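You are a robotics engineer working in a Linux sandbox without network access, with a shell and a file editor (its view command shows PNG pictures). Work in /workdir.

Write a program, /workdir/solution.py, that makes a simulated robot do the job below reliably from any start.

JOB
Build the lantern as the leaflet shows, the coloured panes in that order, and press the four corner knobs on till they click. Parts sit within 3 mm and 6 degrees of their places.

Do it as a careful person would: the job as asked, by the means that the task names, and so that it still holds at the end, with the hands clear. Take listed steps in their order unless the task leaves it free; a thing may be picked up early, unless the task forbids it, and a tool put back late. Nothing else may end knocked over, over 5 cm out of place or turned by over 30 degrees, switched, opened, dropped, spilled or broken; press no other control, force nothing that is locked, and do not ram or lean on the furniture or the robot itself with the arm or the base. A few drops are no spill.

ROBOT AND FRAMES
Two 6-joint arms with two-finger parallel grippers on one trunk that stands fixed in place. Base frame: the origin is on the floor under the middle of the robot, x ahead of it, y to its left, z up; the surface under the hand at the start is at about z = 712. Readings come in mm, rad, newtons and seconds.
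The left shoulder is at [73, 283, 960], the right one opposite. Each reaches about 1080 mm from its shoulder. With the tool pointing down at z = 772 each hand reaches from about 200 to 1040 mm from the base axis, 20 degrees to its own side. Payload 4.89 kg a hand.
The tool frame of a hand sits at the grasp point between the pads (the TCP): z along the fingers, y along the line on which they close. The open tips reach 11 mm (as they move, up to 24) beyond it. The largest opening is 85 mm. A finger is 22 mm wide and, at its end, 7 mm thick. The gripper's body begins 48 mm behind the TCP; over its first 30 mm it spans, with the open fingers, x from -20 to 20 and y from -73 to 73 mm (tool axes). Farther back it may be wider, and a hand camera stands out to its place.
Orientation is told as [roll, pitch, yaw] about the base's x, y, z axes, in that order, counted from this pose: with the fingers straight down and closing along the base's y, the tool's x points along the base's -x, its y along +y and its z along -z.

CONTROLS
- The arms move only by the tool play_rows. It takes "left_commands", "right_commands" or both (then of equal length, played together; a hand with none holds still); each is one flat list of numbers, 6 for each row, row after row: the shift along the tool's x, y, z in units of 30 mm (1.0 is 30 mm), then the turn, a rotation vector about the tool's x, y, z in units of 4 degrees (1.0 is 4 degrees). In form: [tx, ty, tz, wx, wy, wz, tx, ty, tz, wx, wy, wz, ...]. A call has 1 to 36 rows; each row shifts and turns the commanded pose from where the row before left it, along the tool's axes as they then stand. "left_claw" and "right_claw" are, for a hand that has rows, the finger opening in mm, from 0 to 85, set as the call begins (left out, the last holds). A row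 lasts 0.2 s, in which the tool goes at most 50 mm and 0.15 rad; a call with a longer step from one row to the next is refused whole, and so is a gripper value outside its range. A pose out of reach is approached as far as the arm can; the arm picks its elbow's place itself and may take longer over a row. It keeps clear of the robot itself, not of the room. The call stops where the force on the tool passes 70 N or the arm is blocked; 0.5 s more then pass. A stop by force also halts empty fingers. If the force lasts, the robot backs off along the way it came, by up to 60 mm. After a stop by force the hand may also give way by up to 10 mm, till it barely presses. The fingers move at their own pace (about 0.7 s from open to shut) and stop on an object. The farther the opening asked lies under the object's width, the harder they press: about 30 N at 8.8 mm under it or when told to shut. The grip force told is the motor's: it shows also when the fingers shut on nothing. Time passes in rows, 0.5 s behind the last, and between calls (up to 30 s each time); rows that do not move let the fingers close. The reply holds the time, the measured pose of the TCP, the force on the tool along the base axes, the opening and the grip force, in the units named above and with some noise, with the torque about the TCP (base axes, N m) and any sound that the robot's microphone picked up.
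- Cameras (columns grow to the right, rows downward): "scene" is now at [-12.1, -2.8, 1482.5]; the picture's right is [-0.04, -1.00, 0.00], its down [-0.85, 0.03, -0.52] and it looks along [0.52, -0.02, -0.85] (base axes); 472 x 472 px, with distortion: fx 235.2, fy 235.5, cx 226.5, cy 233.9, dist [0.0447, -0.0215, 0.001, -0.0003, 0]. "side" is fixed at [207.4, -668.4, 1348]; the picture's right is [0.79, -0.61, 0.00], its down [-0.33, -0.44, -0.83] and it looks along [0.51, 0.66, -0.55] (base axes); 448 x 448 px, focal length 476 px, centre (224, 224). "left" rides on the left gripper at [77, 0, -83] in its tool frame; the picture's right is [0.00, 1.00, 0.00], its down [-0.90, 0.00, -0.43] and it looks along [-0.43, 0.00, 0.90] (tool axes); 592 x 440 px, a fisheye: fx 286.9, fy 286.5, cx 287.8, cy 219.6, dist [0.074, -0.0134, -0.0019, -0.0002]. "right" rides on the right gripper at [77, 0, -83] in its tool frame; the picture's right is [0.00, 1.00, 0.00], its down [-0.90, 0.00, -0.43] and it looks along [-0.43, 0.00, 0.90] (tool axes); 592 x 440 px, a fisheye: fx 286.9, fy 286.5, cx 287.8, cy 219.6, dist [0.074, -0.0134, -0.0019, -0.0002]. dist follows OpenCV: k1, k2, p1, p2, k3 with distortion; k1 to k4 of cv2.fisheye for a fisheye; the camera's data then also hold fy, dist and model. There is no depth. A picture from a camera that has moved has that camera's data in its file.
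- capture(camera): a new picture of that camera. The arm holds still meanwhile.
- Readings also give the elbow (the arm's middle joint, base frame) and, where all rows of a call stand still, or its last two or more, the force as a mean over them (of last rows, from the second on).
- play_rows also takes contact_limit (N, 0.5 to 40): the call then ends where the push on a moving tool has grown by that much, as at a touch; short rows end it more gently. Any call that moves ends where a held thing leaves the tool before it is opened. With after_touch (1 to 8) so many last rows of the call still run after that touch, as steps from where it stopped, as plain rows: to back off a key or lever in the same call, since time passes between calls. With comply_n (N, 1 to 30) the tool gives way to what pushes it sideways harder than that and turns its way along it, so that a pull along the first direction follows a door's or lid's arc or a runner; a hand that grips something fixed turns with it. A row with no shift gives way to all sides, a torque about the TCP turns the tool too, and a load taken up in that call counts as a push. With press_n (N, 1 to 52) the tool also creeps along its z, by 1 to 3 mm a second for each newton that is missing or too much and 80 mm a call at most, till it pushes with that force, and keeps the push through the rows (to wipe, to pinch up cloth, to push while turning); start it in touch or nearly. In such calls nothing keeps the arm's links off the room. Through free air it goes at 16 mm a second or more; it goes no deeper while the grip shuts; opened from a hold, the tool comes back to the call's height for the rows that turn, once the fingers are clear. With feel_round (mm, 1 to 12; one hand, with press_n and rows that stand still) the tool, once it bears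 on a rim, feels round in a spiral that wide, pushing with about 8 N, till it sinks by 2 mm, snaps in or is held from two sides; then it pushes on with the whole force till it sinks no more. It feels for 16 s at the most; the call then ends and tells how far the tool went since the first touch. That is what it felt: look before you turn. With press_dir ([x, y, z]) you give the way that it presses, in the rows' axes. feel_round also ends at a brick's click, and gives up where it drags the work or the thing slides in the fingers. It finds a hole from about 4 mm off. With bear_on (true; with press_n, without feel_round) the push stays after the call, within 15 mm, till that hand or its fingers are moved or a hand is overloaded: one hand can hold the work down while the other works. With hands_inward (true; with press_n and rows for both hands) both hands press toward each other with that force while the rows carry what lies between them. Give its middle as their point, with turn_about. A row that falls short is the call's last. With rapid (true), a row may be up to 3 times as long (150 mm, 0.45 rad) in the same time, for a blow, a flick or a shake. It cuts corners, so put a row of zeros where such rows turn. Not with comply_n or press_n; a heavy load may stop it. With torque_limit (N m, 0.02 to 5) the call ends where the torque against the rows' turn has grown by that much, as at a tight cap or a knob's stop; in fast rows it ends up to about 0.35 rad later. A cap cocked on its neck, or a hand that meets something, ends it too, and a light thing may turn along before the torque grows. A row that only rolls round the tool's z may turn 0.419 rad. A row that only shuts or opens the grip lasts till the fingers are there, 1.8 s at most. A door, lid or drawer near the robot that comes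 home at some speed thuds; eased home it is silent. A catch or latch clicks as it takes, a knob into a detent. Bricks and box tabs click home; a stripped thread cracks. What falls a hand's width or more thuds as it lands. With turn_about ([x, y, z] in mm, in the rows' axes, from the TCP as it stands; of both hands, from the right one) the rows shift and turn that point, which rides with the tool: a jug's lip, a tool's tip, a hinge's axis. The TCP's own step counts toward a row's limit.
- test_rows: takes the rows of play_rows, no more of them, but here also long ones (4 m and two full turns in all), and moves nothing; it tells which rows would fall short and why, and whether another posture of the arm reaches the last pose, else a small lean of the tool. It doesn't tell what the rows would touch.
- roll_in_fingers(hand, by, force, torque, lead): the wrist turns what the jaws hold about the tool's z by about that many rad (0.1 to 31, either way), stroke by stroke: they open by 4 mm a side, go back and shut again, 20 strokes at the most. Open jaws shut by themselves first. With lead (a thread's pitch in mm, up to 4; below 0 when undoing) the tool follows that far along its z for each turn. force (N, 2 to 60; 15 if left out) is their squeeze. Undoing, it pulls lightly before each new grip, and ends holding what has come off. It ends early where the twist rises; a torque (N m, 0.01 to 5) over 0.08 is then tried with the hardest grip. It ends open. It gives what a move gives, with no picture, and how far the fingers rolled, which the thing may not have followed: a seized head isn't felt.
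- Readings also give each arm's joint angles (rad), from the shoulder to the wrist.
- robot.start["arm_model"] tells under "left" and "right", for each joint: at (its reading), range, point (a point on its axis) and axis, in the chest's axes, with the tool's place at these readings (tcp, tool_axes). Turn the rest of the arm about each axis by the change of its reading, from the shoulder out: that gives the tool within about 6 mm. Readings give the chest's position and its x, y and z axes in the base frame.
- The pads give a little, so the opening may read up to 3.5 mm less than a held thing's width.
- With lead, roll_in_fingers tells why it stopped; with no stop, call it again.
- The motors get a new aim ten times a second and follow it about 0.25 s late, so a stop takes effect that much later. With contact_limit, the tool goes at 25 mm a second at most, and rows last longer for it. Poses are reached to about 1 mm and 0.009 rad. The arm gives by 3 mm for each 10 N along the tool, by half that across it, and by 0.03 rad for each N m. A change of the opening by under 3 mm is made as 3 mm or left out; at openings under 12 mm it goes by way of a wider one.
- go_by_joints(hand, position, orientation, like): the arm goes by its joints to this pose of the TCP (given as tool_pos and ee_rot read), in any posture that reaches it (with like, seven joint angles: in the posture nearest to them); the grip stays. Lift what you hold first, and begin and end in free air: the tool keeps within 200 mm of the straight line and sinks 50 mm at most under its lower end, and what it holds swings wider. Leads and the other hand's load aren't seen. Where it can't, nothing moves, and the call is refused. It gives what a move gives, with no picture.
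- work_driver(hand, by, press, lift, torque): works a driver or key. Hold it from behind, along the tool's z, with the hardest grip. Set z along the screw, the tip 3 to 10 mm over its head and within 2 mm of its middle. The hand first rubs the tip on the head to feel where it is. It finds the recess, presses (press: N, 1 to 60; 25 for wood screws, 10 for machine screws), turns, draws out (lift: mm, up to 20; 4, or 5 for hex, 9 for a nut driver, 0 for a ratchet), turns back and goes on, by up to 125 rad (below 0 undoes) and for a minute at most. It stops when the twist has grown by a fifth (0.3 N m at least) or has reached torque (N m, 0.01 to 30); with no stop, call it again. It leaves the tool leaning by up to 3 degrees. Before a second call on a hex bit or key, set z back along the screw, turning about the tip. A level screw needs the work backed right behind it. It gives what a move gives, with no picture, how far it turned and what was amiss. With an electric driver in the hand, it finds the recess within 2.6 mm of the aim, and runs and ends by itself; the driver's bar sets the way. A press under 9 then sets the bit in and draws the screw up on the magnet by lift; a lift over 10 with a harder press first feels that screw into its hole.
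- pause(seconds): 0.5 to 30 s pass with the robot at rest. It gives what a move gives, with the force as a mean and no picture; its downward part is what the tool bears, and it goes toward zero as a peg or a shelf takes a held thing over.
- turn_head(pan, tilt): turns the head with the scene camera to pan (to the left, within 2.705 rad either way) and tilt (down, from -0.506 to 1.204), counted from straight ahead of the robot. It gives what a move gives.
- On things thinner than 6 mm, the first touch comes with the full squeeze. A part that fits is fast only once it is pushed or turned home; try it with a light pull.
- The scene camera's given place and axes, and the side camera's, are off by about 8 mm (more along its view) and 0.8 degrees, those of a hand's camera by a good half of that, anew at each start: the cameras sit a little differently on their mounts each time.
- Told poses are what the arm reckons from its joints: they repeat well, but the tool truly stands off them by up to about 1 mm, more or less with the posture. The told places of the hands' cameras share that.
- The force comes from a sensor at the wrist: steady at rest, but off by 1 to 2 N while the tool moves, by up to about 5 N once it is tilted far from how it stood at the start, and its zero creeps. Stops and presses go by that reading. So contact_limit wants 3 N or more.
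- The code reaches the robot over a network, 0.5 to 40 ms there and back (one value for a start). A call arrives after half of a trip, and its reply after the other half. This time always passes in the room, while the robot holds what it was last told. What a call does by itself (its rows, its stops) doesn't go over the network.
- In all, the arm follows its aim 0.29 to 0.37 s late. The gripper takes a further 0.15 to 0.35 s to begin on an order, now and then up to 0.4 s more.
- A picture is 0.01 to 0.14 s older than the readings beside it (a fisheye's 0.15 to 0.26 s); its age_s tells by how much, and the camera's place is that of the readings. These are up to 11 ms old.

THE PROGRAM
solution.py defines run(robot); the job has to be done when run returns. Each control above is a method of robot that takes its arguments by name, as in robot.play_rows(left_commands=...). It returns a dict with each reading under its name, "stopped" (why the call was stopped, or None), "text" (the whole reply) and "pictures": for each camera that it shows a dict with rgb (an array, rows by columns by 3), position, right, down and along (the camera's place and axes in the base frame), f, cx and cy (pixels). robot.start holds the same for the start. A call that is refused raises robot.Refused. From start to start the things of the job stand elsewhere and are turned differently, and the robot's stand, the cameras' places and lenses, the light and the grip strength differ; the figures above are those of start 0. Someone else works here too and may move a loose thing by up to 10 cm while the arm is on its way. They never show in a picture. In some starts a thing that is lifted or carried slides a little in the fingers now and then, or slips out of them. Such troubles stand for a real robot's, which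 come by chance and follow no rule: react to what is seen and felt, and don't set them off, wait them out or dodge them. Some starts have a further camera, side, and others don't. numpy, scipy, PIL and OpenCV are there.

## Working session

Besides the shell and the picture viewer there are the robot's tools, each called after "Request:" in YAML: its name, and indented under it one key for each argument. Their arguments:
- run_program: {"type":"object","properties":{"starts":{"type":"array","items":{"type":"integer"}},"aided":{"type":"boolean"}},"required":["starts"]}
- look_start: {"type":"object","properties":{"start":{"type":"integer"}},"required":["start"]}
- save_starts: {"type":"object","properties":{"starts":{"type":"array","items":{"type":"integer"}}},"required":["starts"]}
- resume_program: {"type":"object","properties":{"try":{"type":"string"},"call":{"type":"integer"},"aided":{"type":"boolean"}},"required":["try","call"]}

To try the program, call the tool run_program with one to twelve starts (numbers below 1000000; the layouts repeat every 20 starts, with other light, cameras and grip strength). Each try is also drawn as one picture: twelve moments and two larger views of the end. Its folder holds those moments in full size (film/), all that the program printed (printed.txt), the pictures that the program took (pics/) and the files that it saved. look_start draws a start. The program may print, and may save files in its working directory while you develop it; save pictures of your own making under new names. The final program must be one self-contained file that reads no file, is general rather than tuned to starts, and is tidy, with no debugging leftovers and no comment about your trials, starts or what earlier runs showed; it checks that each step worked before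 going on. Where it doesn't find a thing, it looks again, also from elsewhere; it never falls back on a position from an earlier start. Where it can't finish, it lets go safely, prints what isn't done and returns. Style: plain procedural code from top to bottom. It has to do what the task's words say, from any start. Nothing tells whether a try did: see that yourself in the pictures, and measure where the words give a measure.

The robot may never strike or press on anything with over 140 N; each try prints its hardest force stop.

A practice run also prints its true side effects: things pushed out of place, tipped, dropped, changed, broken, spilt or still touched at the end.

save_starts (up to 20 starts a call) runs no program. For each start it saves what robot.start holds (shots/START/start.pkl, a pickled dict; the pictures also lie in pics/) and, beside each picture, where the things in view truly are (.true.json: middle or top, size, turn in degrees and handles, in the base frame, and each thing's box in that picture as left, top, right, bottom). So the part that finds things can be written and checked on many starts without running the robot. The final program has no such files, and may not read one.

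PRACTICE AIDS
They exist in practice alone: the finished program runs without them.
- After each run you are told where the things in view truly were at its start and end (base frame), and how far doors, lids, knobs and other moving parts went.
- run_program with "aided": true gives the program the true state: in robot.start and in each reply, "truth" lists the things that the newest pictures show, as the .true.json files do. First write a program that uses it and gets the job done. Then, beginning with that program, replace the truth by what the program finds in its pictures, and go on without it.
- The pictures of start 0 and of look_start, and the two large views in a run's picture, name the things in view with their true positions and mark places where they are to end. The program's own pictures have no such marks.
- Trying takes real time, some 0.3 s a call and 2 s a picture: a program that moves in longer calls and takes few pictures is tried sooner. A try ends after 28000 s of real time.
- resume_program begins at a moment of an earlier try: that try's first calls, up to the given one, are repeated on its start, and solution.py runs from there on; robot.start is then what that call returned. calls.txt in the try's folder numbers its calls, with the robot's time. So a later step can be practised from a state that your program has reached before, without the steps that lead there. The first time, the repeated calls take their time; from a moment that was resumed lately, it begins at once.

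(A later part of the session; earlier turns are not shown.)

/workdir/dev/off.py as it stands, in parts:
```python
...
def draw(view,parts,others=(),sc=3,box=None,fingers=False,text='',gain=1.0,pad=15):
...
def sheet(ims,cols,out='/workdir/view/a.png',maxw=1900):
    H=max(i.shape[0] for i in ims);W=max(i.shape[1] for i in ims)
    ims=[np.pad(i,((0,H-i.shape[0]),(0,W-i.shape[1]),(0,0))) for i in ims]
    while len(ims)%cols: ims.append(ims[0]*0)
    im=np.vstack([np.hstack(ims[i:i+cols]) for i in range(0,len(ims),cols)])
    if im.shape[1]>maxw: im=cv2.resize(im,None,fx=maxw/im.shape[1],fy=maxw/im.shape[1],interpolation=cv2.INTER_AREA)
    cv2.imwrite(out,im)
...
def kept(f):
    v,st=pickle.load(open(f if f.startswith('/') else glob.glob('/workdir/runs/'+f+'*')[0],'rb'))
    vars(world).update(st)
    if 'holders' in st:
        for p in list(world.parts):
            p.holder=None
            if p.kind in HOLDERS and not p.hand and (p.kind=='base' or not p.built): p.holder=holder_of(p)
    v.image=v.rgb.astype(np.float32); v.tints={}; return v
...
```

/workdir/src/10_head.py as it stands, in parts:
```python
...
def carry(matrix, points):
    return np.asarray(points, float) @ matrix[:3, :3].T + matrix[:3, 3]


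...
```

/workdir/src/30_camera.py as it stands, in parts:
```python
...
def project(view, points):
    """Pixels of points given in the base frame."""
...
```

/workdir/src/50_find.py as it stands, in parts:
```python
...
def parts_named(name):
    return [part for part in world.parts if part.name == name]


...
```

```bash
cd /workdir; cat src/70_handle.py src/80_steps.py
```

```text
# ---------------------------------------------------------------- measuring

def measure_loose(views, part, reach, any_way_up=False):
    """Measures a part that is not yet built in; tells whether it is really there."""
    starts = similar_poses(part) + (fallen_poses(part.kind, centre_of(part)[:3, 3]) if any_way_up else [])
    score = home_in(views, part, starts, reach)
    note(' loose', part.name, round(score, 2), P(part.pose), tilt_of(part.pose))
    return score > 0.33


def measure_held(view, part, grasp):
    """Measures how a part sits in the fingers now; tells whether it is still there.

    It is taken to have slid along the fingers at most, unless the picture clearly shows more.
    """
    before, pivot = part.pose, grasp.centre
    give = np.array({"light": (0.7, 0.5, 0.7, 2, 2, 0.1), "knob": (0.3, 0.3, 0.6, 0.7, 0.7, 0.1),
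                     "roof": (0.7, 0.5, 0.7, 1.5, 1.5, 3)}.get(part.kind, (0.5, 0.3, 0.6, 0.4, 0.4, 0.4)))
    turns = [before @ pose(yaw=turn) for turn in (spread_of(12, 2) if part.kind == "roof" else (0,))]
    results = []
    for across, swings, slack, handicap in (((0,), (0,), 1, 0), (spread_of(4, 1), spread_of(15, 1.5), 3, 0.25 if part.kind == "knob" else 0.08)):
        moves = [slide @ pose(pitch=swing) for slide in shifts(across, (0,), np.arange(-8, 22, slack / 2)) for swing in swings]
        best_pose([view], part, turns, pivot @ np.array(moves) @ inverse(pivot))
        unmoved = np.linalg.norm(step_between(before @ pivot, part.pose @ pivot)[:3]) < 1.8 and part.kind != "roof" and slack == 1
        fit([view], [loose([part], slack * give, before if unmoved else None, pivot)], spans=(4, 3, 2, 2, 2))
        results.append((match([view], part) - handicap, part.pose))
    score, part.pose = max(results, key=lambda result: result[0])
    score *= min(1.0, tint_share([view], part) / 0.4)
    if score < 0.2:
        part.pose = before
    note(' held', part.name, round(score, 2), [r[0] for r in results], D(inverse(grasp.tool) @ pivot, part.pose @ pivot))
    return width_of(grasp.hand) > grasp.grip.shut + (0.7 if score < 0.4 else 0.3)


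def measure_fixture(view, fixture):
    """Measures an empty holder, or the base and all that is built on it in one."""
    before = fixture.pose
    if fixture.built:
        parts, level = built_parts(), at_height(upright(before), BOARD_Z + BASE_HEIGHT - 0.5)
    else:
        parts, level = [fixture], None
        best_pose([view], fixture, [before], shifts(spread_of(4, 1), spread_of(4, 1)), world.parts)
    fit([view], [loose(parts, (1.0, 1.0, 0.7, 0.15, 0.15, 0.4), level)], world.parts, spans=(4, 3, 2, 2))
    note(' lantern', D(before, parts[0].pose), P(parts[0].pose), [round(match([view], part, world.parts), 2) for part in parts])


# ---------------------------------------------------------------- taking a part

def nudge(hand, x=0.0, y=0.0, z=0.0, step=5.0, **options):
    return move(hand, shifted(world.aim[hand], x, y, z), step, **options)


def line_up(hand, goal, **options):
    """Moves to a pose and takes out what is left sideways, in the whole millimetres that the arm can do."""
    if not move(hand, goal, 5, **options):
        return False
    miss = np.round(goal[:2, 3] - tool_of(hand)[:2, 3])
    return not miss.any() or nudge(hand, *miss)


def hover_over(part, goals):
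    """Brings a hand above a part, measures the part from there and returns a grasp that suits it, or None."""
    for _ in range(3):
        grasp, planned_for = plan(part, goals), part.pose
        if grasp is None:
            return None
        note('take', part.name, grasp.hand, round(grasp.cost, 1), P(resting(part) @ grasp.tool @ TOOL_DOWN), '->', P(goals[grasp.goal] @ grasp.tool @ TOOL_DOWN))
        call_up(grasp.hand)
        if not travel(grasp.hand, raised(resting(part) @ grasp.tool, 65), grasp.grip.opening):
            return None
        grasp.views, fallen = [look(grasp.hand)], has_fallen(part)
        keep(part.name + '_h', grasp.views[0])
        if not measure_loose(grasp.views, part, 8, part.kind == "knob" and not fallen) or has_fallen(part) != fallen:
            return None
        change = step_between(planned_for, part.pose)
        if np.linalg.norm(change[:3]) < 8 and np.linalg.norm(change[3:]) < np.radians(8):
            return grasp
    return None


def straddle(hand, tool):
    """Gets the wide open fingers round a pane that is hardly narrower than they are apart.

    One finger goes down beside it first and pushes it along, while the other comes down over the far edge.
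    """
    finger = pose(carry(tool, (0, 42.6, fingertip(85))), yaw_of(tool))

    def stance(aside, lean, up):
        return finger @ pose((0, aside, up), roll=-lean) @ inverse(finger) @ tool

    move(hand, stance(3, 6, 6), 3)
    move(hand, stance(3, 6, -4), 0.8, contact_limit=4)
    floor = carry(tool_of(hand), (0, 42.6, fingertip(85)))[2] - finger[2, 3]
    note('  straddle', floor, force_on(hand))
    for aside, lean in ((-2, 6), (-3, 3), (-4, 1), (-5, 0)):
        move(hand, stance(aside, lean, floor + 0.7), 1, contact_limit=20)
        note('  straddle', D(tool, tool_of(hand)), force_on(hand))
    nudge(hand, z=-2, step=0.5, contact_limit=10)
    note('  straddle', D(tool, tool_of(hand)), force_on(hand))


def take(part, goals):
    """Picks a part up in a way that suits one of the goals; returns the grasp, or None if it was not taken."""
    grasp = hover_over(part, goals)
    if grasp is None:
        return None
    hand, grip = grasp.hand, grasp.grip
    move(hand, raised(resting(part) @ grasp.tool, 62))
    if move(hand, raised(resting(part) @ grasp.tool, 14 if grip.width == grip.opening else 12), 5, rest=1, contact_limit=8):
        views = grasp.views + [look(hand)]
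        keep(part.name + '_g', views[1])
        if (evidence(views[1:], part) > 0.15 and measure_loose(views, part, 3)) or has_fallen(part):
            tool = resting(part) @ grasp.tool
            if grip.width == grip.opening:
                straddle(hand, tool)
            else:
                line_up(hand, raised(tool, 6))
                if not move(hand, raised(world.aim[hand], tool[2, 3] - world.aim[hand][2, 3]), 2, contact_limit=6):
                    nudge(hand, z=1)
            x, _, z = carry(inverse(tool_of(hand)), tool[:3, 3])
            width = set_claw(hand, grip.shut, 4)
            note(' gripped', width, world.reply[hand + "_finger_force"], force_on(hand), x, z)
            if abs(width - grip.width + 0.5) < 2.5:
                grasp.origin, grasp.holder = resting(part), part.holder
                if part.holder and part.kind != "frame":
                    part.holder.pose = at_height(grasp.origin, part.holder.pose[2, 3])
                part.hand, part.holder, part.pose = hand, None, pose((x, 0, z)) @ inverse(grasp.tool)
                nudge(hand, z=26, step=4)
                return grasp
            set_claw(hand, grip.opening)
    move(hand, raised(world.aim[hand], 65), 20)
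    return None


# ---------------------------------------------------------------- placing a part

# How far above its seat a part begins to enter, and how far off it may be there.
SEATS = {"post": (TENON, 0.5), "light": (4, 1.2), "pane": (POST_HEIGHT, 0.6), "frame": (16, 1.8), "knob": (7, 0.7),
         "roof": (PLUG, 1.0), "rack": (18, 0.7)}


def offset_from(goal, part):
    """How far a held part is from a goal, along the axes of the base frame."""
    return (tool_of(part.hand) @ part.pose)[:3, 3] - goal[:3, 3]


def bring_over(part, grasp, fixture, seat, entry):
    """Carries a part to just above its seat, measuring both on the way; tells whether it is still held."""
    hand = grasp.hand
    travel(hand, shifted(fixture.pose @ seat @ grasp.tool, z=entry + 34))
    for height in (entry + 14, entry + 4):
        view = look(hand)
        there = measure_held(view, part, grasp)
        keep(part.name + '_a', view)
        if not there:
            return False
        measure_fixture(view, fixture)
        move(hand, shifted(fixture.pose @ seat @ inverse(part.pose), z=height), 5, rest=1, contact_limit=6)
    return True


def feel_in(part, goal, entry, play):
    """Lowers a held part until it has entered its seat, trying the likeliest places round the measured one."""
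    hand = part.hand
    errors = np.array(block(spread_of(3.5, 0.14), spread_of(3.5, 0.14), (0,)))
    along, across = (errors @ tool_of(hand)[:3, :2]).T
    errors, steps = errors[:, :2], np.array(block(range(-5, 6), range(-5, 6), (0,)))[:, :2]
    belief = np.exp(-(along / 0.7) ** 2 - (across / 0.5) ** 2) + 0.04 * np.exp(-(along / 2.0) ** 2 - (across / 1.2) ** 2)

    def fits(place):
        return np.exp(-(np.abs(errors - place).max(axis=1) / (play + 0.15)) ** 3)

    move(hand, shifted(goal @ inverse(part.pose), z=entry + 2.5), 5, contact_limit=6)
    for _ in range(7):
        here = offset_from(goal, part)
        step = max(steps, key=lambda step: belief @ fits(here[:2] + step))
        if step.any():
            nudge(hand, *step)
        free = nudge(hand, z=entry - 5 - here[2], step=0.8, contact_limit=5)
        if entry - 3.5 < offset_from(goal, part)[2] < entry - 0.8:
            note('  half', offset_from(goal, part) - (0, 0, entry))
            free = nudge(hand, z=entry - 5 - offset_from(goal, part)[2], step=0.8, contact_limit=9)
        reached = offset_from(goal, part)
        note('  probe', step, free, reached - (0, 0, entry), force_on(hand), D(goal, tool_of(hand) @ part.pose)[3:])
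        if reached[2] < entry - 3.2:
            return True
        belief *= 1 - 0.9 * fits(reached[:2])
        nudge(hand, z=3)
    return False


def slide_home(part, goal):
    """Lowers a part that has entered its seat until it bears; where it binds, the hand gives way sideways."""
    hand = part.hand
    for limit in (8, 10, 14, 18):
        if offset_from(goal, part)[2] > 6:
            nudge(hand, z=4 - offset_from(goal, part)[2], step=3, contact_limit=limit)
        free = nudge(hand, z=-offset_from(goal, part)[2] - 3.5, step=1, contact_limit=limit - 4)
        note(' seated', free, offset_from(goal, part), force_on(hand))
        if offset_from(goal, part)[2] < {"pane": 3.5, "knob": 4.2}.get(part.kind, 2.2):
            return True
        push = force_on(hand)[:2]
        nudge(hand, *np.sign(push) * (np.abs(push) > 2.5), z=1)
    return False


def let_go(part, grasp):
    part.pose, part.hand = tool_of(grasp.hand) @ part.pose, None
    set_claw(grasp.hand, grasp.grip.opening)
    nudge(grasp.hand, z=50, step=15, rest=1)


def insert(part, grasp, fixture, seat):
    """Brings a held part into its seat on the base or in a holder and lets go; tells whether it got there.

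    The hand keeps a part that will not go in.
    """
    entry, play = SEATS[part.kind if fixture.built else fixture.kind]
    for _ in range(3):
        if not bring_over(part, grasp, fixture, seat, entry):
            note('LOST', part.name, width_of(grasp.hand))
            let_go(part, grasp)
            return False
        goal = fixture.pose @ seat
        if feel_in(part, goal, entry, play) and (slide_home(part, goal) or not fixture.built):
            let_go(part, grasp)
            return True
        nudge(grasp.hand, z=entry + 10 - offset_from(goal, part)[2], step=4)
    return False


def set_down(part, grasp, goal):
    """Lowers a held part onto a place until it touches, and lets go."""
    hand = grasp.hand
    if travel(hand, shifted(goal @ grasp.tool, z=20)) and measure_held(look(hand), part, grasp):
        move(hand, shifted(goal @ inverse(part.pose), z=12), 5, contact_limit=4)
        nudge(hand, z=-26, step=1.2, contact_limit=4)
    note('  down', offset_from(goal, part), force_on(grasp.hand), tilt_of(tool_of(hand) @ part.pose))
    let_go(part, grasp)


# ---------------------------------------------------------------- parts that have fallen or stand badly

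def clear_places(part, attitude):
    """Poses just above the board where a part has room in an attitude, turned any way; the roomiest and handiest first."""
    heights = height_maps(part)[1]
    rings = [np.array(circle(radius, 1, count=40)) for radius in range(1, 100, 7)]
    spots = carry(world.board, block(range(-115, 60, 25), range(-325, 326, 25), (0,)))
    rooms = [7 * sum(itertools.takewhile(bool, (headroom(heights, spot + ring) > 0 for ring in rings))) for spot in spots]
    chosen = []
    for room, spot in sorted(zip(rooms, spots), key=lambda item: 0.12 * np.hypot(item[1][0] - 540, item[1][1]) - item[0]):
        if room > 20 and all(np.linalg.norm(spot - other) > 60 for other in chosen):
            chosen.append(spot)
    places = [rested(part.kind, spot, pose(yaw=heading) @ attitude) for spot in chosen[:6] for heading in range(0, 360, 30)]
    outlines = [carry(place, part_points(part.kind)) for place in places]
    return [shifted(place, z=7) for place, points in zip(places, outlines)
            if headroom(heights, points) > -1 and inside_board(points).min() > 5]


def tipped_to(part, angle):
    """A part's attitude after it is tipped the shortest way to an angle from upright."""
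    heading = np.degrees(np.arctan2(part.pose[1, 2], part.pose[0, 2]))
    return pose(pitch=angle - tilt_of(part.pose)) @ pose(yaw=-heading) @ part.pose


def move_to(part, places):
    """Takes a part and sets it down at one of some places."""
    if grasp := take(part, places):
        set_down(part, grasp, places[grasp.goal])


def relay(part, places, goals):
    """Carries a part to one of some places from which it can go on to one of its goals; tells whether there is such a place."""
    ways = pickups(part)
    for place in places if ways else ():
        if plan(part, [place], ways):
            known, part.pose = part.pose, shifted(place, z=-7)
            onward = plan(part, goals)
            part.pose = known
            if onward:
                note('relay', part.name, P(place))
                move_to(part, [place])
                return True
    return False


def make_room(part):
    """Moves a small loose part that lies close beside a part out of the way; tells whether there is one."""
    others = [other for other in world.parts if other.kind in ("knob", "light", "roof") and not other.built and other is not part]
    for other in sorted(others, key=lambda other: apart(other.pose, centre_of(part))):
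        if apart(other.pose, centre_of(part)) < 80 and plan(other, places := clear_places(other, other.pose)):
            note('room', other.name)
            move_to(other, places)
            look_again(other)
            return True
    return False


def put_in_rack(pane, grasp, rack, seat):
    """Stands a held pane in a rack, or failing that on the board."""
    if not insert(pane, grasp, rack, seat) and pane.hand:
        put_aside(pane, grasp)


def put_aside(part, grasp):
    """Sets a held part down on the board just as it is held."""
    maps, points = height_maps(), hand_points(grasp.grip.opening)
    places = clear_places(part, tool_of(grasp.hand) @ part.pose) + [grasp.origin]
    set_down(part, grasp, min(places, key=lambda place: effort(grasp.hand, place @ grasp.tool, points, maps, 50)))


def right_up(part):
    """Stands a fallen part up, or else lays it where and how that can be done next; tells whether there is a way."""
    if part.kind == "pane":
        seats = turns_of(np.eye(4), HALVES) + turns_of(pose((0, 0, PANE_HEIGHT), roll=180), HALVES)
        choices = list(itertools.product(free_holders("pane"), seats))
        goals = [rack.pose @ seat for rack, seat in choices]
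        if plan(part, goals):
            if grasp := take(part, goals):
                put_in_rack(part, grasp, *choices[grasp.goal])
            return True
    else:
        for angle in (0,) if part.kind == "post" else (0, 18):
            goals = clear_places(part, tipped_to(part, angle))
            if plan(part, goals):
                move_to(part, goals)
                return True
    if relay(part, clear_places(part, tipped_to(part, TIPPED[part.kind][0][0])), goals):
        return True
    if relay(part, clear_places(part, part.pose), clear_places(part, tipped_to(part, 86))) or make_room(part):
        return True
    note('NOWAY', part.name, P(part.pose))
    return False


# ---------------------------------------------------------------- building a part in

def sits_right(hand, part, seat):
    """Whether a part that was let go is seen on its seat, from the hand's place or from two more."""
    base, dropped_at = the("base"), part.pose
    middle = carry(base.pose @ seat, np.mean(LOOKS[part.kind].core, axis=0))
    for swing in (None, 60, -60):
        view = look(hand) if swing is None else look_at(hand, middle, bearing(hand, middle) + swing, 930, ahead=24)
        if view:
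            if swing is not None:
                measure_fixture(view, base)
            part.pose, part.built = base.pose @ seat, True
            fit([view], [loose([part], (1, 1, 1, 1, 1, 2))], world.parts)
            score, miss = evidence([view], part), step_between(base.pose @ seat, part.pose)
            note(' check', part.name, round(score, 2), D(base.pose @ seat, part.pose))
            keep(part.name + '_c', view)
            part.pose, part.built = base.pose @ seat, score > 0.4 and np.linalg.norm(miss[:3]) < 2.5
            if part.built:
                return True
    part.pose = dropped_at
    return False


def build_in(part, seats):
    """Takes an upright part to one of some seats; tells whether it sits there."""
    goals = [the("base").pose @ seat for seat in seats]
    if not plan(part, goals) and (part.kind == "pane" or not relay(part, clear_places(part, tipped_to(part, 0)), goals)):
        make_room(part)
    grasp = take(part, goals)
    if grasp is None:
        return False
    if insert(part, grasp, the("base"), seats[grasp.goal]):
        return sits_right(grasp.hand, part, seats[grasp.goal])
    if part.hand and part.kind == "pane":
        put_in_rack(part, grasp, grasp.holder or free_holders("pane")[0], np.eye(4))
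    elif part.hand:
        put_aside(part, grasp)
    return False


def spare_parts(name):
    return [part for part in parts_named(name) if not part.built]


def install(name, choose):
    """Builds in one part of a name; `choose` names a part and its seats, as poses in the frame of the base."""
    for _ in range(12):
        if not spare_parts(name):
            search(name)
        if not spare_parts(name):
            raise Unfinished(f"no {name} is to be seen")
        standing = [part for part in spare_parts(name) if not has_fallen(part)]
        part = next((part for part in spare_parts(name) if has_fallen(part) and (right_up(part) or not standing)), None)
        if part is None:
            part, seats = choose(standing)
            if build_in(part, seats):
                return part
        note('AGAIN', name)
        look_again(part)
    raise Unfinished(f"a {name} would not go into its place")


# ---------------------------------------------------------------- the leaflet's steps

PANE_SIDES = {"blue pane": 0, "green pane": -90, "yellow pane": 180, "red pane": 90}
FRAME_TOP = POST_HEIGHT + FRAME_HEIGHT


def vacant(seats, name):
    taken = [part.pose for part in built_parts() if part.name == name]
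    return [seat for seat in seats if all(apart(the("base").pose @ seat, place) > 20 for place in taken)]


def read_grooves(posts):
    """A close look at some posts from three sides, to see which way their grooves face."""
    middle = np.mean([post.pose[:3, 3] for post in posts], axis=0) + (0, 0, 50)
    hand = nearest_hand(middle)
    views = [view for yaw in (60, 0, -60) if (view := look_at(hand, middle, yaw, 880, 12, yaw, 24))]
    for i, view in enumerate(views): keep(f'groove{i}', view)
    for post in 2 * posts if views else ():
        measure_loose(views, post, 5)
        turn_to_grooves(views, post)
        post.grooves_read = True


def next_post(posts):
    """Pairs posts and corners so that all can be reached with the grooves facing inwards; far corners go first."""
    unread = [post for post in posts if not post.grooves_read]
    if unread:
        read_grooves(unread)
    seats = vacant([pose((x, y, 0), 90 * quarter) for quarter, (x, y) in enumerate(CORNERS)], "post")
    plans = [[plan(post, [the("base").pose @ seat]) for seat in seats] for post in posts]
    costs = np.array([[option.cost if option else 1e3 for option in row] for row in plans])
    pairs = zip(*linear_sum_assignment(costs))
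    post, seat = min(pairs, key=lambda pair: (costs[pair] == 1e3, 0.1 * posts[pair[0]].pose[0, 3] - seats[pair[1]][0, 3]))
    return posts[post], [seats[seat]]


def next_knob(knobs):
    """The knob farthest from the robot, while there are still most corners to choose from."""
    corners = vacant([pose((x, y, FRAME_TOP)) for x, y in CORNERS], "knob")
    return max(knobs, key=lambda knob: knob.pose[0, 3]), [seat for corner in corners for seat in turns_of(corner, ALL_ROUND)]


def only(seat, turns):
    return lambda parts: (parts[0], turns_of(seat, turns))


def has_clicked():
    return world.sounds.rfind("snap") > world.sounds.rfind("pop")


def press_knob(knob):
    """Presses a knob down with the shut fingertips, harder and harder until it clicks."""
    top = carry(knob.pose, (0, 0, KNOB[-1][1]))
    stances = [(hand, pose(top, bearing(hand, top), -lean) @ TOOL_DOWN @ pose((0, 0, -fingertip(0))))
               for lean in (0, 8, 16) for hand in sorted(HANDS, key=lambda hand: apart(world.aim[hand], knob.pose))]
    hand, tool = next((hand, tool) for hand, tool in stances if stretch(hand, shifted(tool, z=25)) < MAX_STRETCH)
    call_up(hand)
    travel(hand, shifted(tool, z=25), 0)
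    for _ in range(2):
        line_up(hand, shifted(tool, z=7), rest=2, contact_limit=8)
        nudge(hand, z=-12, step=1, contact_limit=4)
        for force in (12, 20, 28, 36, 44, 52):
            nudge(hand, rest=5, press_n=force, press_dir=(-tool[2, :3]).tolist())
            note('  press', force, tool_of(hand)[:3, 3] - tool[:3, 3], force_on(hand))
            if has_clicked():
                break
        nudge(hand, z=25, step=8)
        if has_clicked():
            return True
    return False


def build():
    for _ in CORNERS:
        install("post", next_post)
    mark('posts')
    install("light", only(pose((0, 0, -4)), ALL_ROUND))
    mark('light')
    for name, side in PANE_SIDES.items():
        install(name, only(pose(yaw=side) @ pose((0, CORNER, 0)), (0, 180)))
    mark('panes')
    install("frame", only(pose((0, 0, POST_HEIGHT)), QUARTERS))
    mark('frame')
    for _ in CORNERS:
        world.sounds = ""
        if not press_knob(install("knob", next_knob)):
            raise Unfinished("a knob did not click")
    mark('knobs')
    install("roof", only(pose((0, 0, FRAME_TOP)), QUARTERS))
    mark('roof')


def run(robot):
    begin(robot)
    try:
        survey()
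        mark('survey')
        build()
        print("The lantern is built.")
    except Unfinished as reason:
        print("Not finished:", reason)
        note('UNFINISHED', reason)
    for hand in HANDS:
        park(hand)
```

```bash
cd /workdir; cat dev/hook.py dev/off.py dev/inject.py dev/build.sh dev/f.sh dev/ed.py dev/resume.sh dev/sum.py; ls dev; ls runs | tail -30
```

```text
# ---- dev hooks
import pickle, os, time, traceback
np.set_printoptions(precision=2,suppress=True,linewidth=200)
LOG=open('log.txt','w')
CALLS=[0]
def note(*a):
    print(f"[{CALLS[0]}]",*[round(float(x),2) if isinstance(x,(float,np.floating)) else [round(float(y),2) for y in x] if isinstance(x,list) and x and isinstance(x[0],(float,np.floating)) else x for x in a],file=LOG,flush=True)
def P(T):
    r,p,y=Rotation.from_matrix(T[:3,:3]).as_euler('xyz',degrees=True); return np.round(np.r_[T[:3,3],r,p,y],1)
def D(a,b):
    s=step_between(a,b); return np.round(np.r_[s[:3],np.degrees(s[3:])],2)
def state(): return {k:v for k,v in vars(world).items() if k not in('robot','reply')}
def keep(name,view):
    v=SimpleNamespace(**{**vars(view),'image':None,'flow':None,'hues':None,'tints':{}})
    pickle.dump((v,state()),open(f"k{CALLS[0]:03d}_{name.replace(' ','_')}.pkl",'wb'))
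def mark(name):
    note('MARK',name,'t',world.reply['t'],'cpu',round(time.process_time()))
    pickle.dump(state(),open(f'state_{name}.pkl','wb'))
class Spy:
    def __init__(s,r): s.r=r; s.start=r.start; s.Refused=r.Refused
    def __getattr__(s,n):
        f=getattr(s.r,n)
        def g(**k):
            CALLS[0]+=1
            o=f(**k)
            extra={a:b for a,b in o.items() if a not in s.start and not any(w in a for w in('joints allow','mean force','mean torque','stopped','text','stops so far'))}
            if n!='capture' and (extra or (o['stopped'] and 'contact_limit' not in k)): note('  !!',str(o['stopped'])[:150],str(extra)[:200])
            return o
        return g
_run=run
def run(robot):
    robot=Spy(robot)
    if 'RESUME' in globals():
        world.robot,world.reply=robot,robot.start
        vars(world).update(pickle.loads(RESUME)); CALLS[0]=RESUME_CALL
        resumed()
    else: _run(robot)
import glob,pickle,json,os,sys,time
for _f in sorted(glob.glob('/workdir/src/[0-9]*.py')): exec(compile(open(_f).read(),_f,'exec'))
def note(*a): pass
def keep(*a): pass
np.set_printoptions(precision=2,suppress=True,linewidth=170)
STARTS=[0,3,5,6,10,11,13,18,19]
def truth(s):
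    th={}
    for f in glob.glob(f'/workdir/shots/{s%20}/pics/*.true.json'):
        for t in json.load(open(f))['things']: th[(t['name'],tuple(t['centre']))]=t
    return list(th.values())
def true_of(s,name): return [t for t in truth(s) if name in t['name']]
def true_B(s):
    f=true_of(s,'frame')[0]['centre']; return np.array([f[0]+115,f[1]+170,734.])
def view_from(d):
    world.reply=dict(world.reply); world.reply[d['hand']+'_width']=d['width']
    return make_view(d['hand'],d['pic'])
def load(s):
    st=pickle.load(open(f'/workdir/shots/{s}/start.pkl','rb'))
    begin(SimpleNamespace(start=st))
    V={'L':make_view('left',st['pictures']['left']),'R':make_view('right',st['pictures']['right'])}
    for k,d in pickle.load(open(glob.glob(f'/workdir/runs/01[01]_start{s}/views.pkl')[0],'rb')).items(): V[k]=view_from(d)
    return V
def draw(view,parts,others=(),sc=3,box=None,fingers=False,text='',gain=1.0,pad=15):
    px=[project(view,carry(place_in(view,p),outline(view,p,others)[0])) for p in parts]
    allp=np.vstack(px) if px else np.zeros((0,2))
    if box is None: box=[*(allp.min(0)-pad),*(allp.max(0)+pad)] if len(allp) else [0,0,592,440]
    x0,y0,x1,y1=[int(v) for v in np.clip(box,0,[592,440,592,440])]
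    im=cv2.resize(np.clip(view.image[y0:y1,x0:x1,::-1]*gain,0,255).astype(np.uint8),None,fx=sc,fy=sc,interpolation=cv2.INTER_CUBIC)
    f=lambda p:tuple(np.round((p-(x0,y0)+.5)*sc-.5).astype(int).tolist())
    for q,c in zip(px,itertools.cycle([(0,255,0),(255,255,0),(255,0,255)])):
        for p in q: cv2.circle(im,f(p),0 if sc<4 else 1,c,-1)
    if fingers:
        for s_ in view.fingers:
            h=cv2.convexHull(project(view,carry(view.tool,s_.corners)).astype(np.float32))[:,0]
            cv2.polylines(im,[np.array([f(p) for p in h])],True,(0,0,255),1)
    im=np.ascontiguousarray(im[::-1,::-1]); cv2.putText(im,text,(3,14),0,.5,(0,255,255),1)
    return im
def sheet(ims,cols,out='/workdir/view/a.png',maxw=1900):
    H=max(i.shape[0] for i in ims);W=max(i.shape[1] for i in ims)
    ims=[np.pad(i,((0,H-i.shape[0]),(0,W-i.shape[1]),(0,0))) for i in ims]
    while len(ims)%cols: ims.append(ims[0]*0)
    im=np.vstack([np.hstack(ims[i:i+cols]) for i in range(0,len(ims),cols)])
    if im.shape[1]>maxw: im=cv2.resize(im,None,fx=maxw/im.shape[1],fy=maxw/im.shape[1],interpolation=cv2.INTER_AREA)
    cv2.imwrite(out,im)
def P(T):
    r,p,y=Rotation.from_matrix(T[:3,:3]).as_euler('xyz',degrees=True); return np.round(np.r_[T[:3,3],r,p,y],2)
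def D(a,b):
    s=step_between(a,b); return np.round(np.r_[s[:3],np.degrees(s[3:])],2)
def load_cal(s):
    V=load(s); m=pickle.load(open('/workdir/dev/mounts.pkl','rb'))
    for h in HANDS: world.mount[h]=m[s,h]
    return V
def old(f,hand,width=85.2):
    p=pickle.load(open('/workdir/runs/'+f+'.pkl','rb'))
    return view_from(dict(hand=hand,pic=p,width=width))
def hand_of(f):
    p=pickle.load(open('/workdir/runs/'+f+'.pkl','rb')); return 'left' if abs(p['cx']-287.8)<.05 and abs(p['f']-286.9)<.05 and abs(p['cy']-219.6)<.05 else '?'
def kept(f):
    v,st=pickle.load(open(f if f.startswith('/') else glob.glob('/workdir/runs/'+f+'*')[0],'rb'))
    vars(world).update(st)
    if 'holders' in st:
        for p in list(world.parts):
            p.holder=None
            if p.kind in HOLDERS and not p.hand and (p.kind=='base' or not p.built): p.holder=holder_of(p)
    v.image=v.rgb.astype(np.float32); v.tints={}; return v
def refinger(v,w): v.fingers=[solid(s) for s in gripper_solids(w)]
def grasp_of(part):
    best=min(grasps_of(part.kind),key=lambda g:np.linalg.norm(step_between(inverse(g[2]),part.pose)*[.1,.1,.1,57,57,57])+.01*g[0])
    return SimpleNamespace(centre=best[1],tool=best[2],hand=part.hand)
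def loud():
    global note
    def note(*a): print(*[round(float(x),2) if isinstance(x,(float,np.floating)) else np.round(x,2) if isinstance(x,list) else x for x in a])
# dev only: lets parts fall somewhere on their way, to practise picking them up again
TRUTH=[[]]; RNG=[None]; DROPS=[0]
def look(hand):
    o=world.robot.capture(camera=hand); TRUTH[0]=o.get('truth',TRUTH[0])
    return make_view(hand,o['pictures'][hand])
def tell(name,near):
    key=name.replace(' pane',' resin').replace('light','tea light').replace('post','lantern post').replace('frame','top frame')
    T=TRUTH[0]; T=T.get('things',T) if isinstance(T,dict) else T
    c=[t for t in T if key in t['name']]
    if c:
        t=min(c,key=lambda t:np.linalg.norm(np.array(t['centre'])-near)); note('TRUE',name,t['centre'],t['yaw'],t['tilt'],'EST',near)
_look_again=look_again
def look_again(part):
    old=list(world.parts); _look_again(part)
    for p in parts_named(part.name):
        if all(p is not q for q in old): tell(p.name,centre_of(p)[:3,3]); note('   tilt',tilt_of(p.pose))
_bring=bring_over
def bring_over(part,grasp,fixture,seat,entry):
    global go
    if RNG[0] is None: RNG[0]=np.random.default_rng(int(abs(world.robot.start['left_tool_pos'][0]*1000))+SALT)
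    rng=RNG[0]
    if not fixture.built or hasattr(grasp,'tried') or DROPS[0]>=MAXD or rng.random()>PD[part.kind]:
        grasp.tried=True; return _bring(part,grasp,fixture,seat,entry)
    DROPS[0]+=1; hand=grasp.hand; legs=[]; _go=go
    go=lambda h,g,step=40.,**k: legs.append(g) or True
    travel(hand,shifted(fixture.pose@seat@grasp.tool,z=entry+34)); go=_go
    pts=[world.aim[hand]]+legs; dur=np.array([0.9+np.linalg.norm(a[:3,3]-b[:3,3])/170 for a,b in zip(pts,pts[1:])])
    t=rng.uniform(0,min(dur.sum(),TMAX))
    for a,b,d in zip(pts,pts[1:],dur):
        if t>=d: go(hand,b); t-=d
        else:
            ps=path(a,b,3); go(hand,ps[int(np.clip((t-.3)/(d-.5),0,1)*(len(ps)-1))]); break
    note('DROPPED',part.name,P(tool_of(hand)@part.pose),'B',P(fixture.pose)[:2])
    set_claw(hand,min(85,grasp.grip.width+5),4); set_claw(hand,grasp.grip.shut,4)
    return False
#!/bin/bash
cd /workdir; cat src/[0-9]*.py "$@" > solution.py; python3 -m py_compile solution.py && wc -l solution.py
f(){ awk -F'[][]' -v a=${2:-0} -v b=${3:-9999} '$2>=a && $2<=b' runs/$1/log.txt | grep -v -E "${4:-lantern|grooves}" | sed 's/  */ /g; s/\[ /[/g; s/\. / /g' | cut -c1-170; }
def sub(f,a,b):
    f='/workdir/src/'+f; s=open(f).read(); assert s.count(a)==1,(f,a,s.count(a)); open(f,'w').write(s.replace(a,b))
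def cut(f,start,end,b):
    """replace from start up to (not including) end"""
    f='/workdir/src/'+f; s=open(f).read(); assert s.count(start)==1,(f,start,s.count(start))
    i=s.index(start); j=s.index(end,i+1) if end else len(s); open(f,'w').write(s[:i]+b+s[j:])
#!/bin/bash
# usage: resume.sh run_dir mark file_with_resumed
cd /workdir
call=$(grep "MARK $2 " runs/$1/log.txt | head -1 | sed 's/\[\([0-9]*\)\].*/\1/')
python3 - <<P > /tmp/r.py
print(open('dev/hook.py').read()); print("RESUME =",repr(open('runs/$1/state_$2.pkl','rb').read())); print("RESUME_CALL = $call"); print(open('$3').read())
P
dev/build.sh /tmp/r.py; echo call $call
import sys,re,glob
for d in sorted(glob.glob(f'/workdir/runs/{sys.argv[1]}_start*'),key=lambda d:int(d.split('start')[1])):
    L=open(d+'/log.txt').read().split('\n'); out=[];n=0;sl=0;hs=[];again=0
    for l in L:
        m=re.match(r'\[(\d+)\] +(\S+) ?(.*)',l)
        if not m: continue
        c,k,r=m.groups()
        if k=='take': n=0;hs=[];sl=0;se=0;hand=r.split(' left')[0]!=r
        if k=='probe': n+=1
        if k=='seated': se+=1
        if k=='held':
            hs.append(float(re.search(r' (-?\d\.\d+) ',' '+r).group(1))); sl=[float(x) for x in r.split('[')[-1].strip(' ]').split()]
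        if k=='check':
            name=r.split(' 0')[0].split(' -0')[0]; sc=re.search(r'-?\d\.\d+',r).group(0)
            big=f" slid{np_}" if (np_:=[round(x) for x in sl] if sl and (max(map(abs,sl[:3]))>2 or max(map(abs,sl[3:]))>3) else '') else ''
            out.append(f"{name[:2]}{'L' if hand else 'R'}{n}{'s%d'%se if se>1 else ''}{'(h%.2f)'%min(hs) if hs and min(hs)<.4 else ''}{'(c'+sc+')' if float(sc)<.47 else ''}{big.replace(', ',',')}")
        if k=='press': f=r.split()[0]
        if k=='!!' and 'snap' in r: out.append('*')
        elif k=='!!' and 'left the tool' in r: out.append(f'SLIP@{c}')
        elif k=='!!' and 'thud' in r and 'None' in r: pass
        elif k=='!!': out.append(f'!!{c}:'+re.sub(r"None|[{}']|hand out of reach, approached as far as the arm can",'',r)[:50])
        if k in('AGAIN','relay','room','NOWAY'): out.append(f'{k.lower()}@{c}')
        if k=='DROPPED': out.append(f'DROP {r[:2]}@{c}')
        if k=='TRUE': out.append('t'+r.split(' EST')[0].split()[-1])
        if k in('UNFINISHED','WRONG'): out.append(f'{k}@{c} {r}')
        if k=='MARK' and 'roof' in r: out.append('DONE '+c+' '+r[5:])
    print(d.split('start')[1]+':',' '.join(out))
build.sh
col1.py
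col2.py
corr0_left.npy
corr0_right.npy
devlib.py
droptest.py
ed.py
exp1.py
exp2.py
exp20.py
exp3.py
exp4.py
exp5.py
exp6.py
exp7.py
exp8.py
explib.py
f.sh
hook.py
inject.py
mont.py
mounts.pkl
mounts2.pkl
o1.py
o10.py
o11.py
o12.py
o13.py
o14.py
o15.py
o16.py
o17.py
o18.py
o2.py
o3.py
o4.py
o5.py
o6.py
o7.py
o8.py
o9.py
off.py
resume.sh
sum.py
t1.py
t2.py
t3.py
t4.py
t5.py
vis.py
011_start3
011_start5
011_start6
012_start18
013_start0
014_start0
015_start0
015_start10
016_start10
017_start10
018_start0
018_start10
018_start13
018_start3
019_start1
019_start19
020_start12
020_start13
020_start16
020_start2
020_start5
020_start7
021_start21
021_start24
021_start26
021_start28
021_start29
021_start34
021_start35
021_start37
```

```bash
cd /workdir; ls runs/021_start21 | grep groove; . dev/f.sh; f 021_start21 0 130 "lantern|probe|seated|held|gripped" | head -70
```

```text
k036_groove0.pkl
k036_groove1.pkl
k036_groove2.pkl
k141_groove0.pkl
k141_groove1.pkl
k141_groove2.pkl
[8] found base 0.73 [751.4 -49.8 732.2 0.2 -0 0.2]
[19] calibrated right 5 [1.5 1.63 3.24 -0.07 -0.31 0.26] [754.5 -50.7 731.6 -0.1 -0 -0.1]
[30] calibrated left 5 [-1.31 -0.26 0.03 -0.45 -0.11 -0.07] [754.3 -50.7 732.6 0.2 0 0 ]
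[30] board [714 -50 718 0 0 0.] [714.1 -51.2 717.4 -0 0 -0 ] 0.55
[30] found frame 0.79 [639.4 -221 724.1 -0.2 -0.2 0 ]
[30] found blue pane 0.67 [759 -356.7 717.7 -1.7 0.5 90.4]
[30] found green pane 0.6 [829.3 -221.6 717.6 -1.9 0.3 91.8]
[30] found yellow pane 0.76 [760 -221.2 717 -1.7 0.2 89.9]
[30] found red pane 0.64 [829.1 -357 717.8 -1.4 0.6 90.3]
[30] found post 0.63 [749.4 209.2 730.1 -0 -0.4 -0.1]
[30] found post 0.62 [749.2 278.9 730 -0 -0.2 -0.5]
[30] found post 0.53 [824.1 278.7 730.1 -0.1 0 -1.2]
[30] found post 0.51 [824 209.2 729.9 0.1 0 0.8]
[30] found roof 0.55 [561.4 -432.6 722.9 -1.3 -5.1 17.3]
[30] found light 0.79 [673.5 59.5 717.9 -0 0.1 -0.5]
[30] found knob 0.77 [705.6 157.6 718 0 -0.1 0.5]
[30] found knob 0.76 [589.4 -22 717.6 0 0 0.9]
[30] found knob 0.74 [653.9 7.9 717.9 -0 -0 -0.5]
[30] found knob 0.53 [686.8 343.3 712 0 -0 0.4]
[30] MARK survey t 47.0 cpu 16
[36] loose post 0.68 [749 209.1 729.1 0.1 0.2 -0.6] 0.19
[36] grooves [-0.04 0.12 0 -0.15]
[36] loose post 0.65 [749.5 279 729.1 -0 -0.1 -0.5] 0.06
[36] grooves [-0.03 0.22 0 -0.08]
[36] loose post 0.66 [824.8 279.1 729 -0.1 0.1 0.4] 0.1
[36] grooves [0.36 -0.16 0 0.12]
[36] loose post 0.64 [824.7 209.1 728.8 0 0.1 0.4] 0.13
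[36] grooves [0.36 -0.01 0 0.04]
[36] loose post 0.66 [749.1 209.3 729 0.2 -0.2 89.4] 0.23
[36] grooves [0.12 0 -0.14 -0.04]
[36] loose post 0.64 [749.5 279.2 729.1 -0 -0 88.5] 0.02
[36] grooves [0.24 0 -0.08 0.03]
[36] loose post 0.74 [824.8 279.1 728.9 -0.1 -0.1 -89.9] 0.12
[36] grooves [0.12 0.36 -0.16 0 ]
[36] loose post 0.68 [824.7 209.1 728.9 -0.1 0 -89.7] 0.1
[36] grooves [0.04 0.36 -0.01 0 ]
[36] take post left 0.2 [749.5 279.2 810 0 0 -1.5] -> [801.8 -3.4 813.6 0.2 0 0 ]
[38] loose post 0.75 [749.2 279.1 729.9 -0.1 -0.2 -0 ] 0.21
[41] loose post 0.72 [749.5 279.1 729.7 -0.1 -0.4 -0.1] 0.39
[59] check post 0.76 [0.01 -0.62 -0.35 -0.12 -0.24 0.38]
[59] take post left 2.2 [823.6 279.1 811.4 0 -10 0.1] -> [800.7 -98.2 815 0 -10 0 ]
[62] loose post 0.78 [824.1 278.3 729.9 0.3 -0 -89.8] 0.27
[65] loose post 0.65 [823.6 278.5 729.9 0 0.1 -89.9] 0.12
[85] check post 0.83 [-0.18 -0.12 -0.5 -0.33 -0.06 0.19]
[85] take post left 0.2 [749.1 209.3 810 0 0 -0.6] -> [706.9 -2.9 813.4 -0 0.1 -0.1]
[89] loose post 0.58 [749.3 208.8 729.9 -0.3 0.3 90.1] 0.4
[92] loose post 0.6 [749.7 209 729.6 -0.4 0.1 90.2] 0.46
[105] half [0.25 -0.5 -1.77]
[111] check post 0.72 [-0.37 -0.34 -0.33 0.06 0.31 0.23]
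[111] take post left 0.2 [824.7 209.1 809.8 0 0 0.3] -> [706.5 -98.8 813.4 0 0.3 -90 ]
[115] loose post 0.69 [823.8 208.9 729.9 0.1 -0.1 -89.6] 0.14
[118] loose post 0.68 [824.1 209.2 729.8 0.3 0 -89.8] 0.29
[125] DROPPED post [824 208.8 797.8 -0.2 0.1 -89.6] B [754 -50.9]
[127] LOST post 0.0
[129] AGAIN post
```

```bash
cd /workdir; cat > /tmp/g1.py <<'E'
exec(open('/workdir/dev/off.py').read())
ims=[]
for s in (21,37):
  for f in sorted(glob.glob(f'/workdir/runs/021_start{s}/k*_groove*.pkl'))[:3]:
    v=kept(f)
    posts=parts_named('post')
    px=np.vstack([project(v,carry(p.pose,[(0,0,0),(0,0,105)])) for p in posts])
    box=[*(px.min(0)-25),*(px.max(0)+25)]
    ims.append(draw(v,[],box=box,sc=3,text=f[-25:],gain=1.3))
sheet(ims,3)
E
timeout 100 python3 /tmp/g1.py
```

```text
(no output)
```

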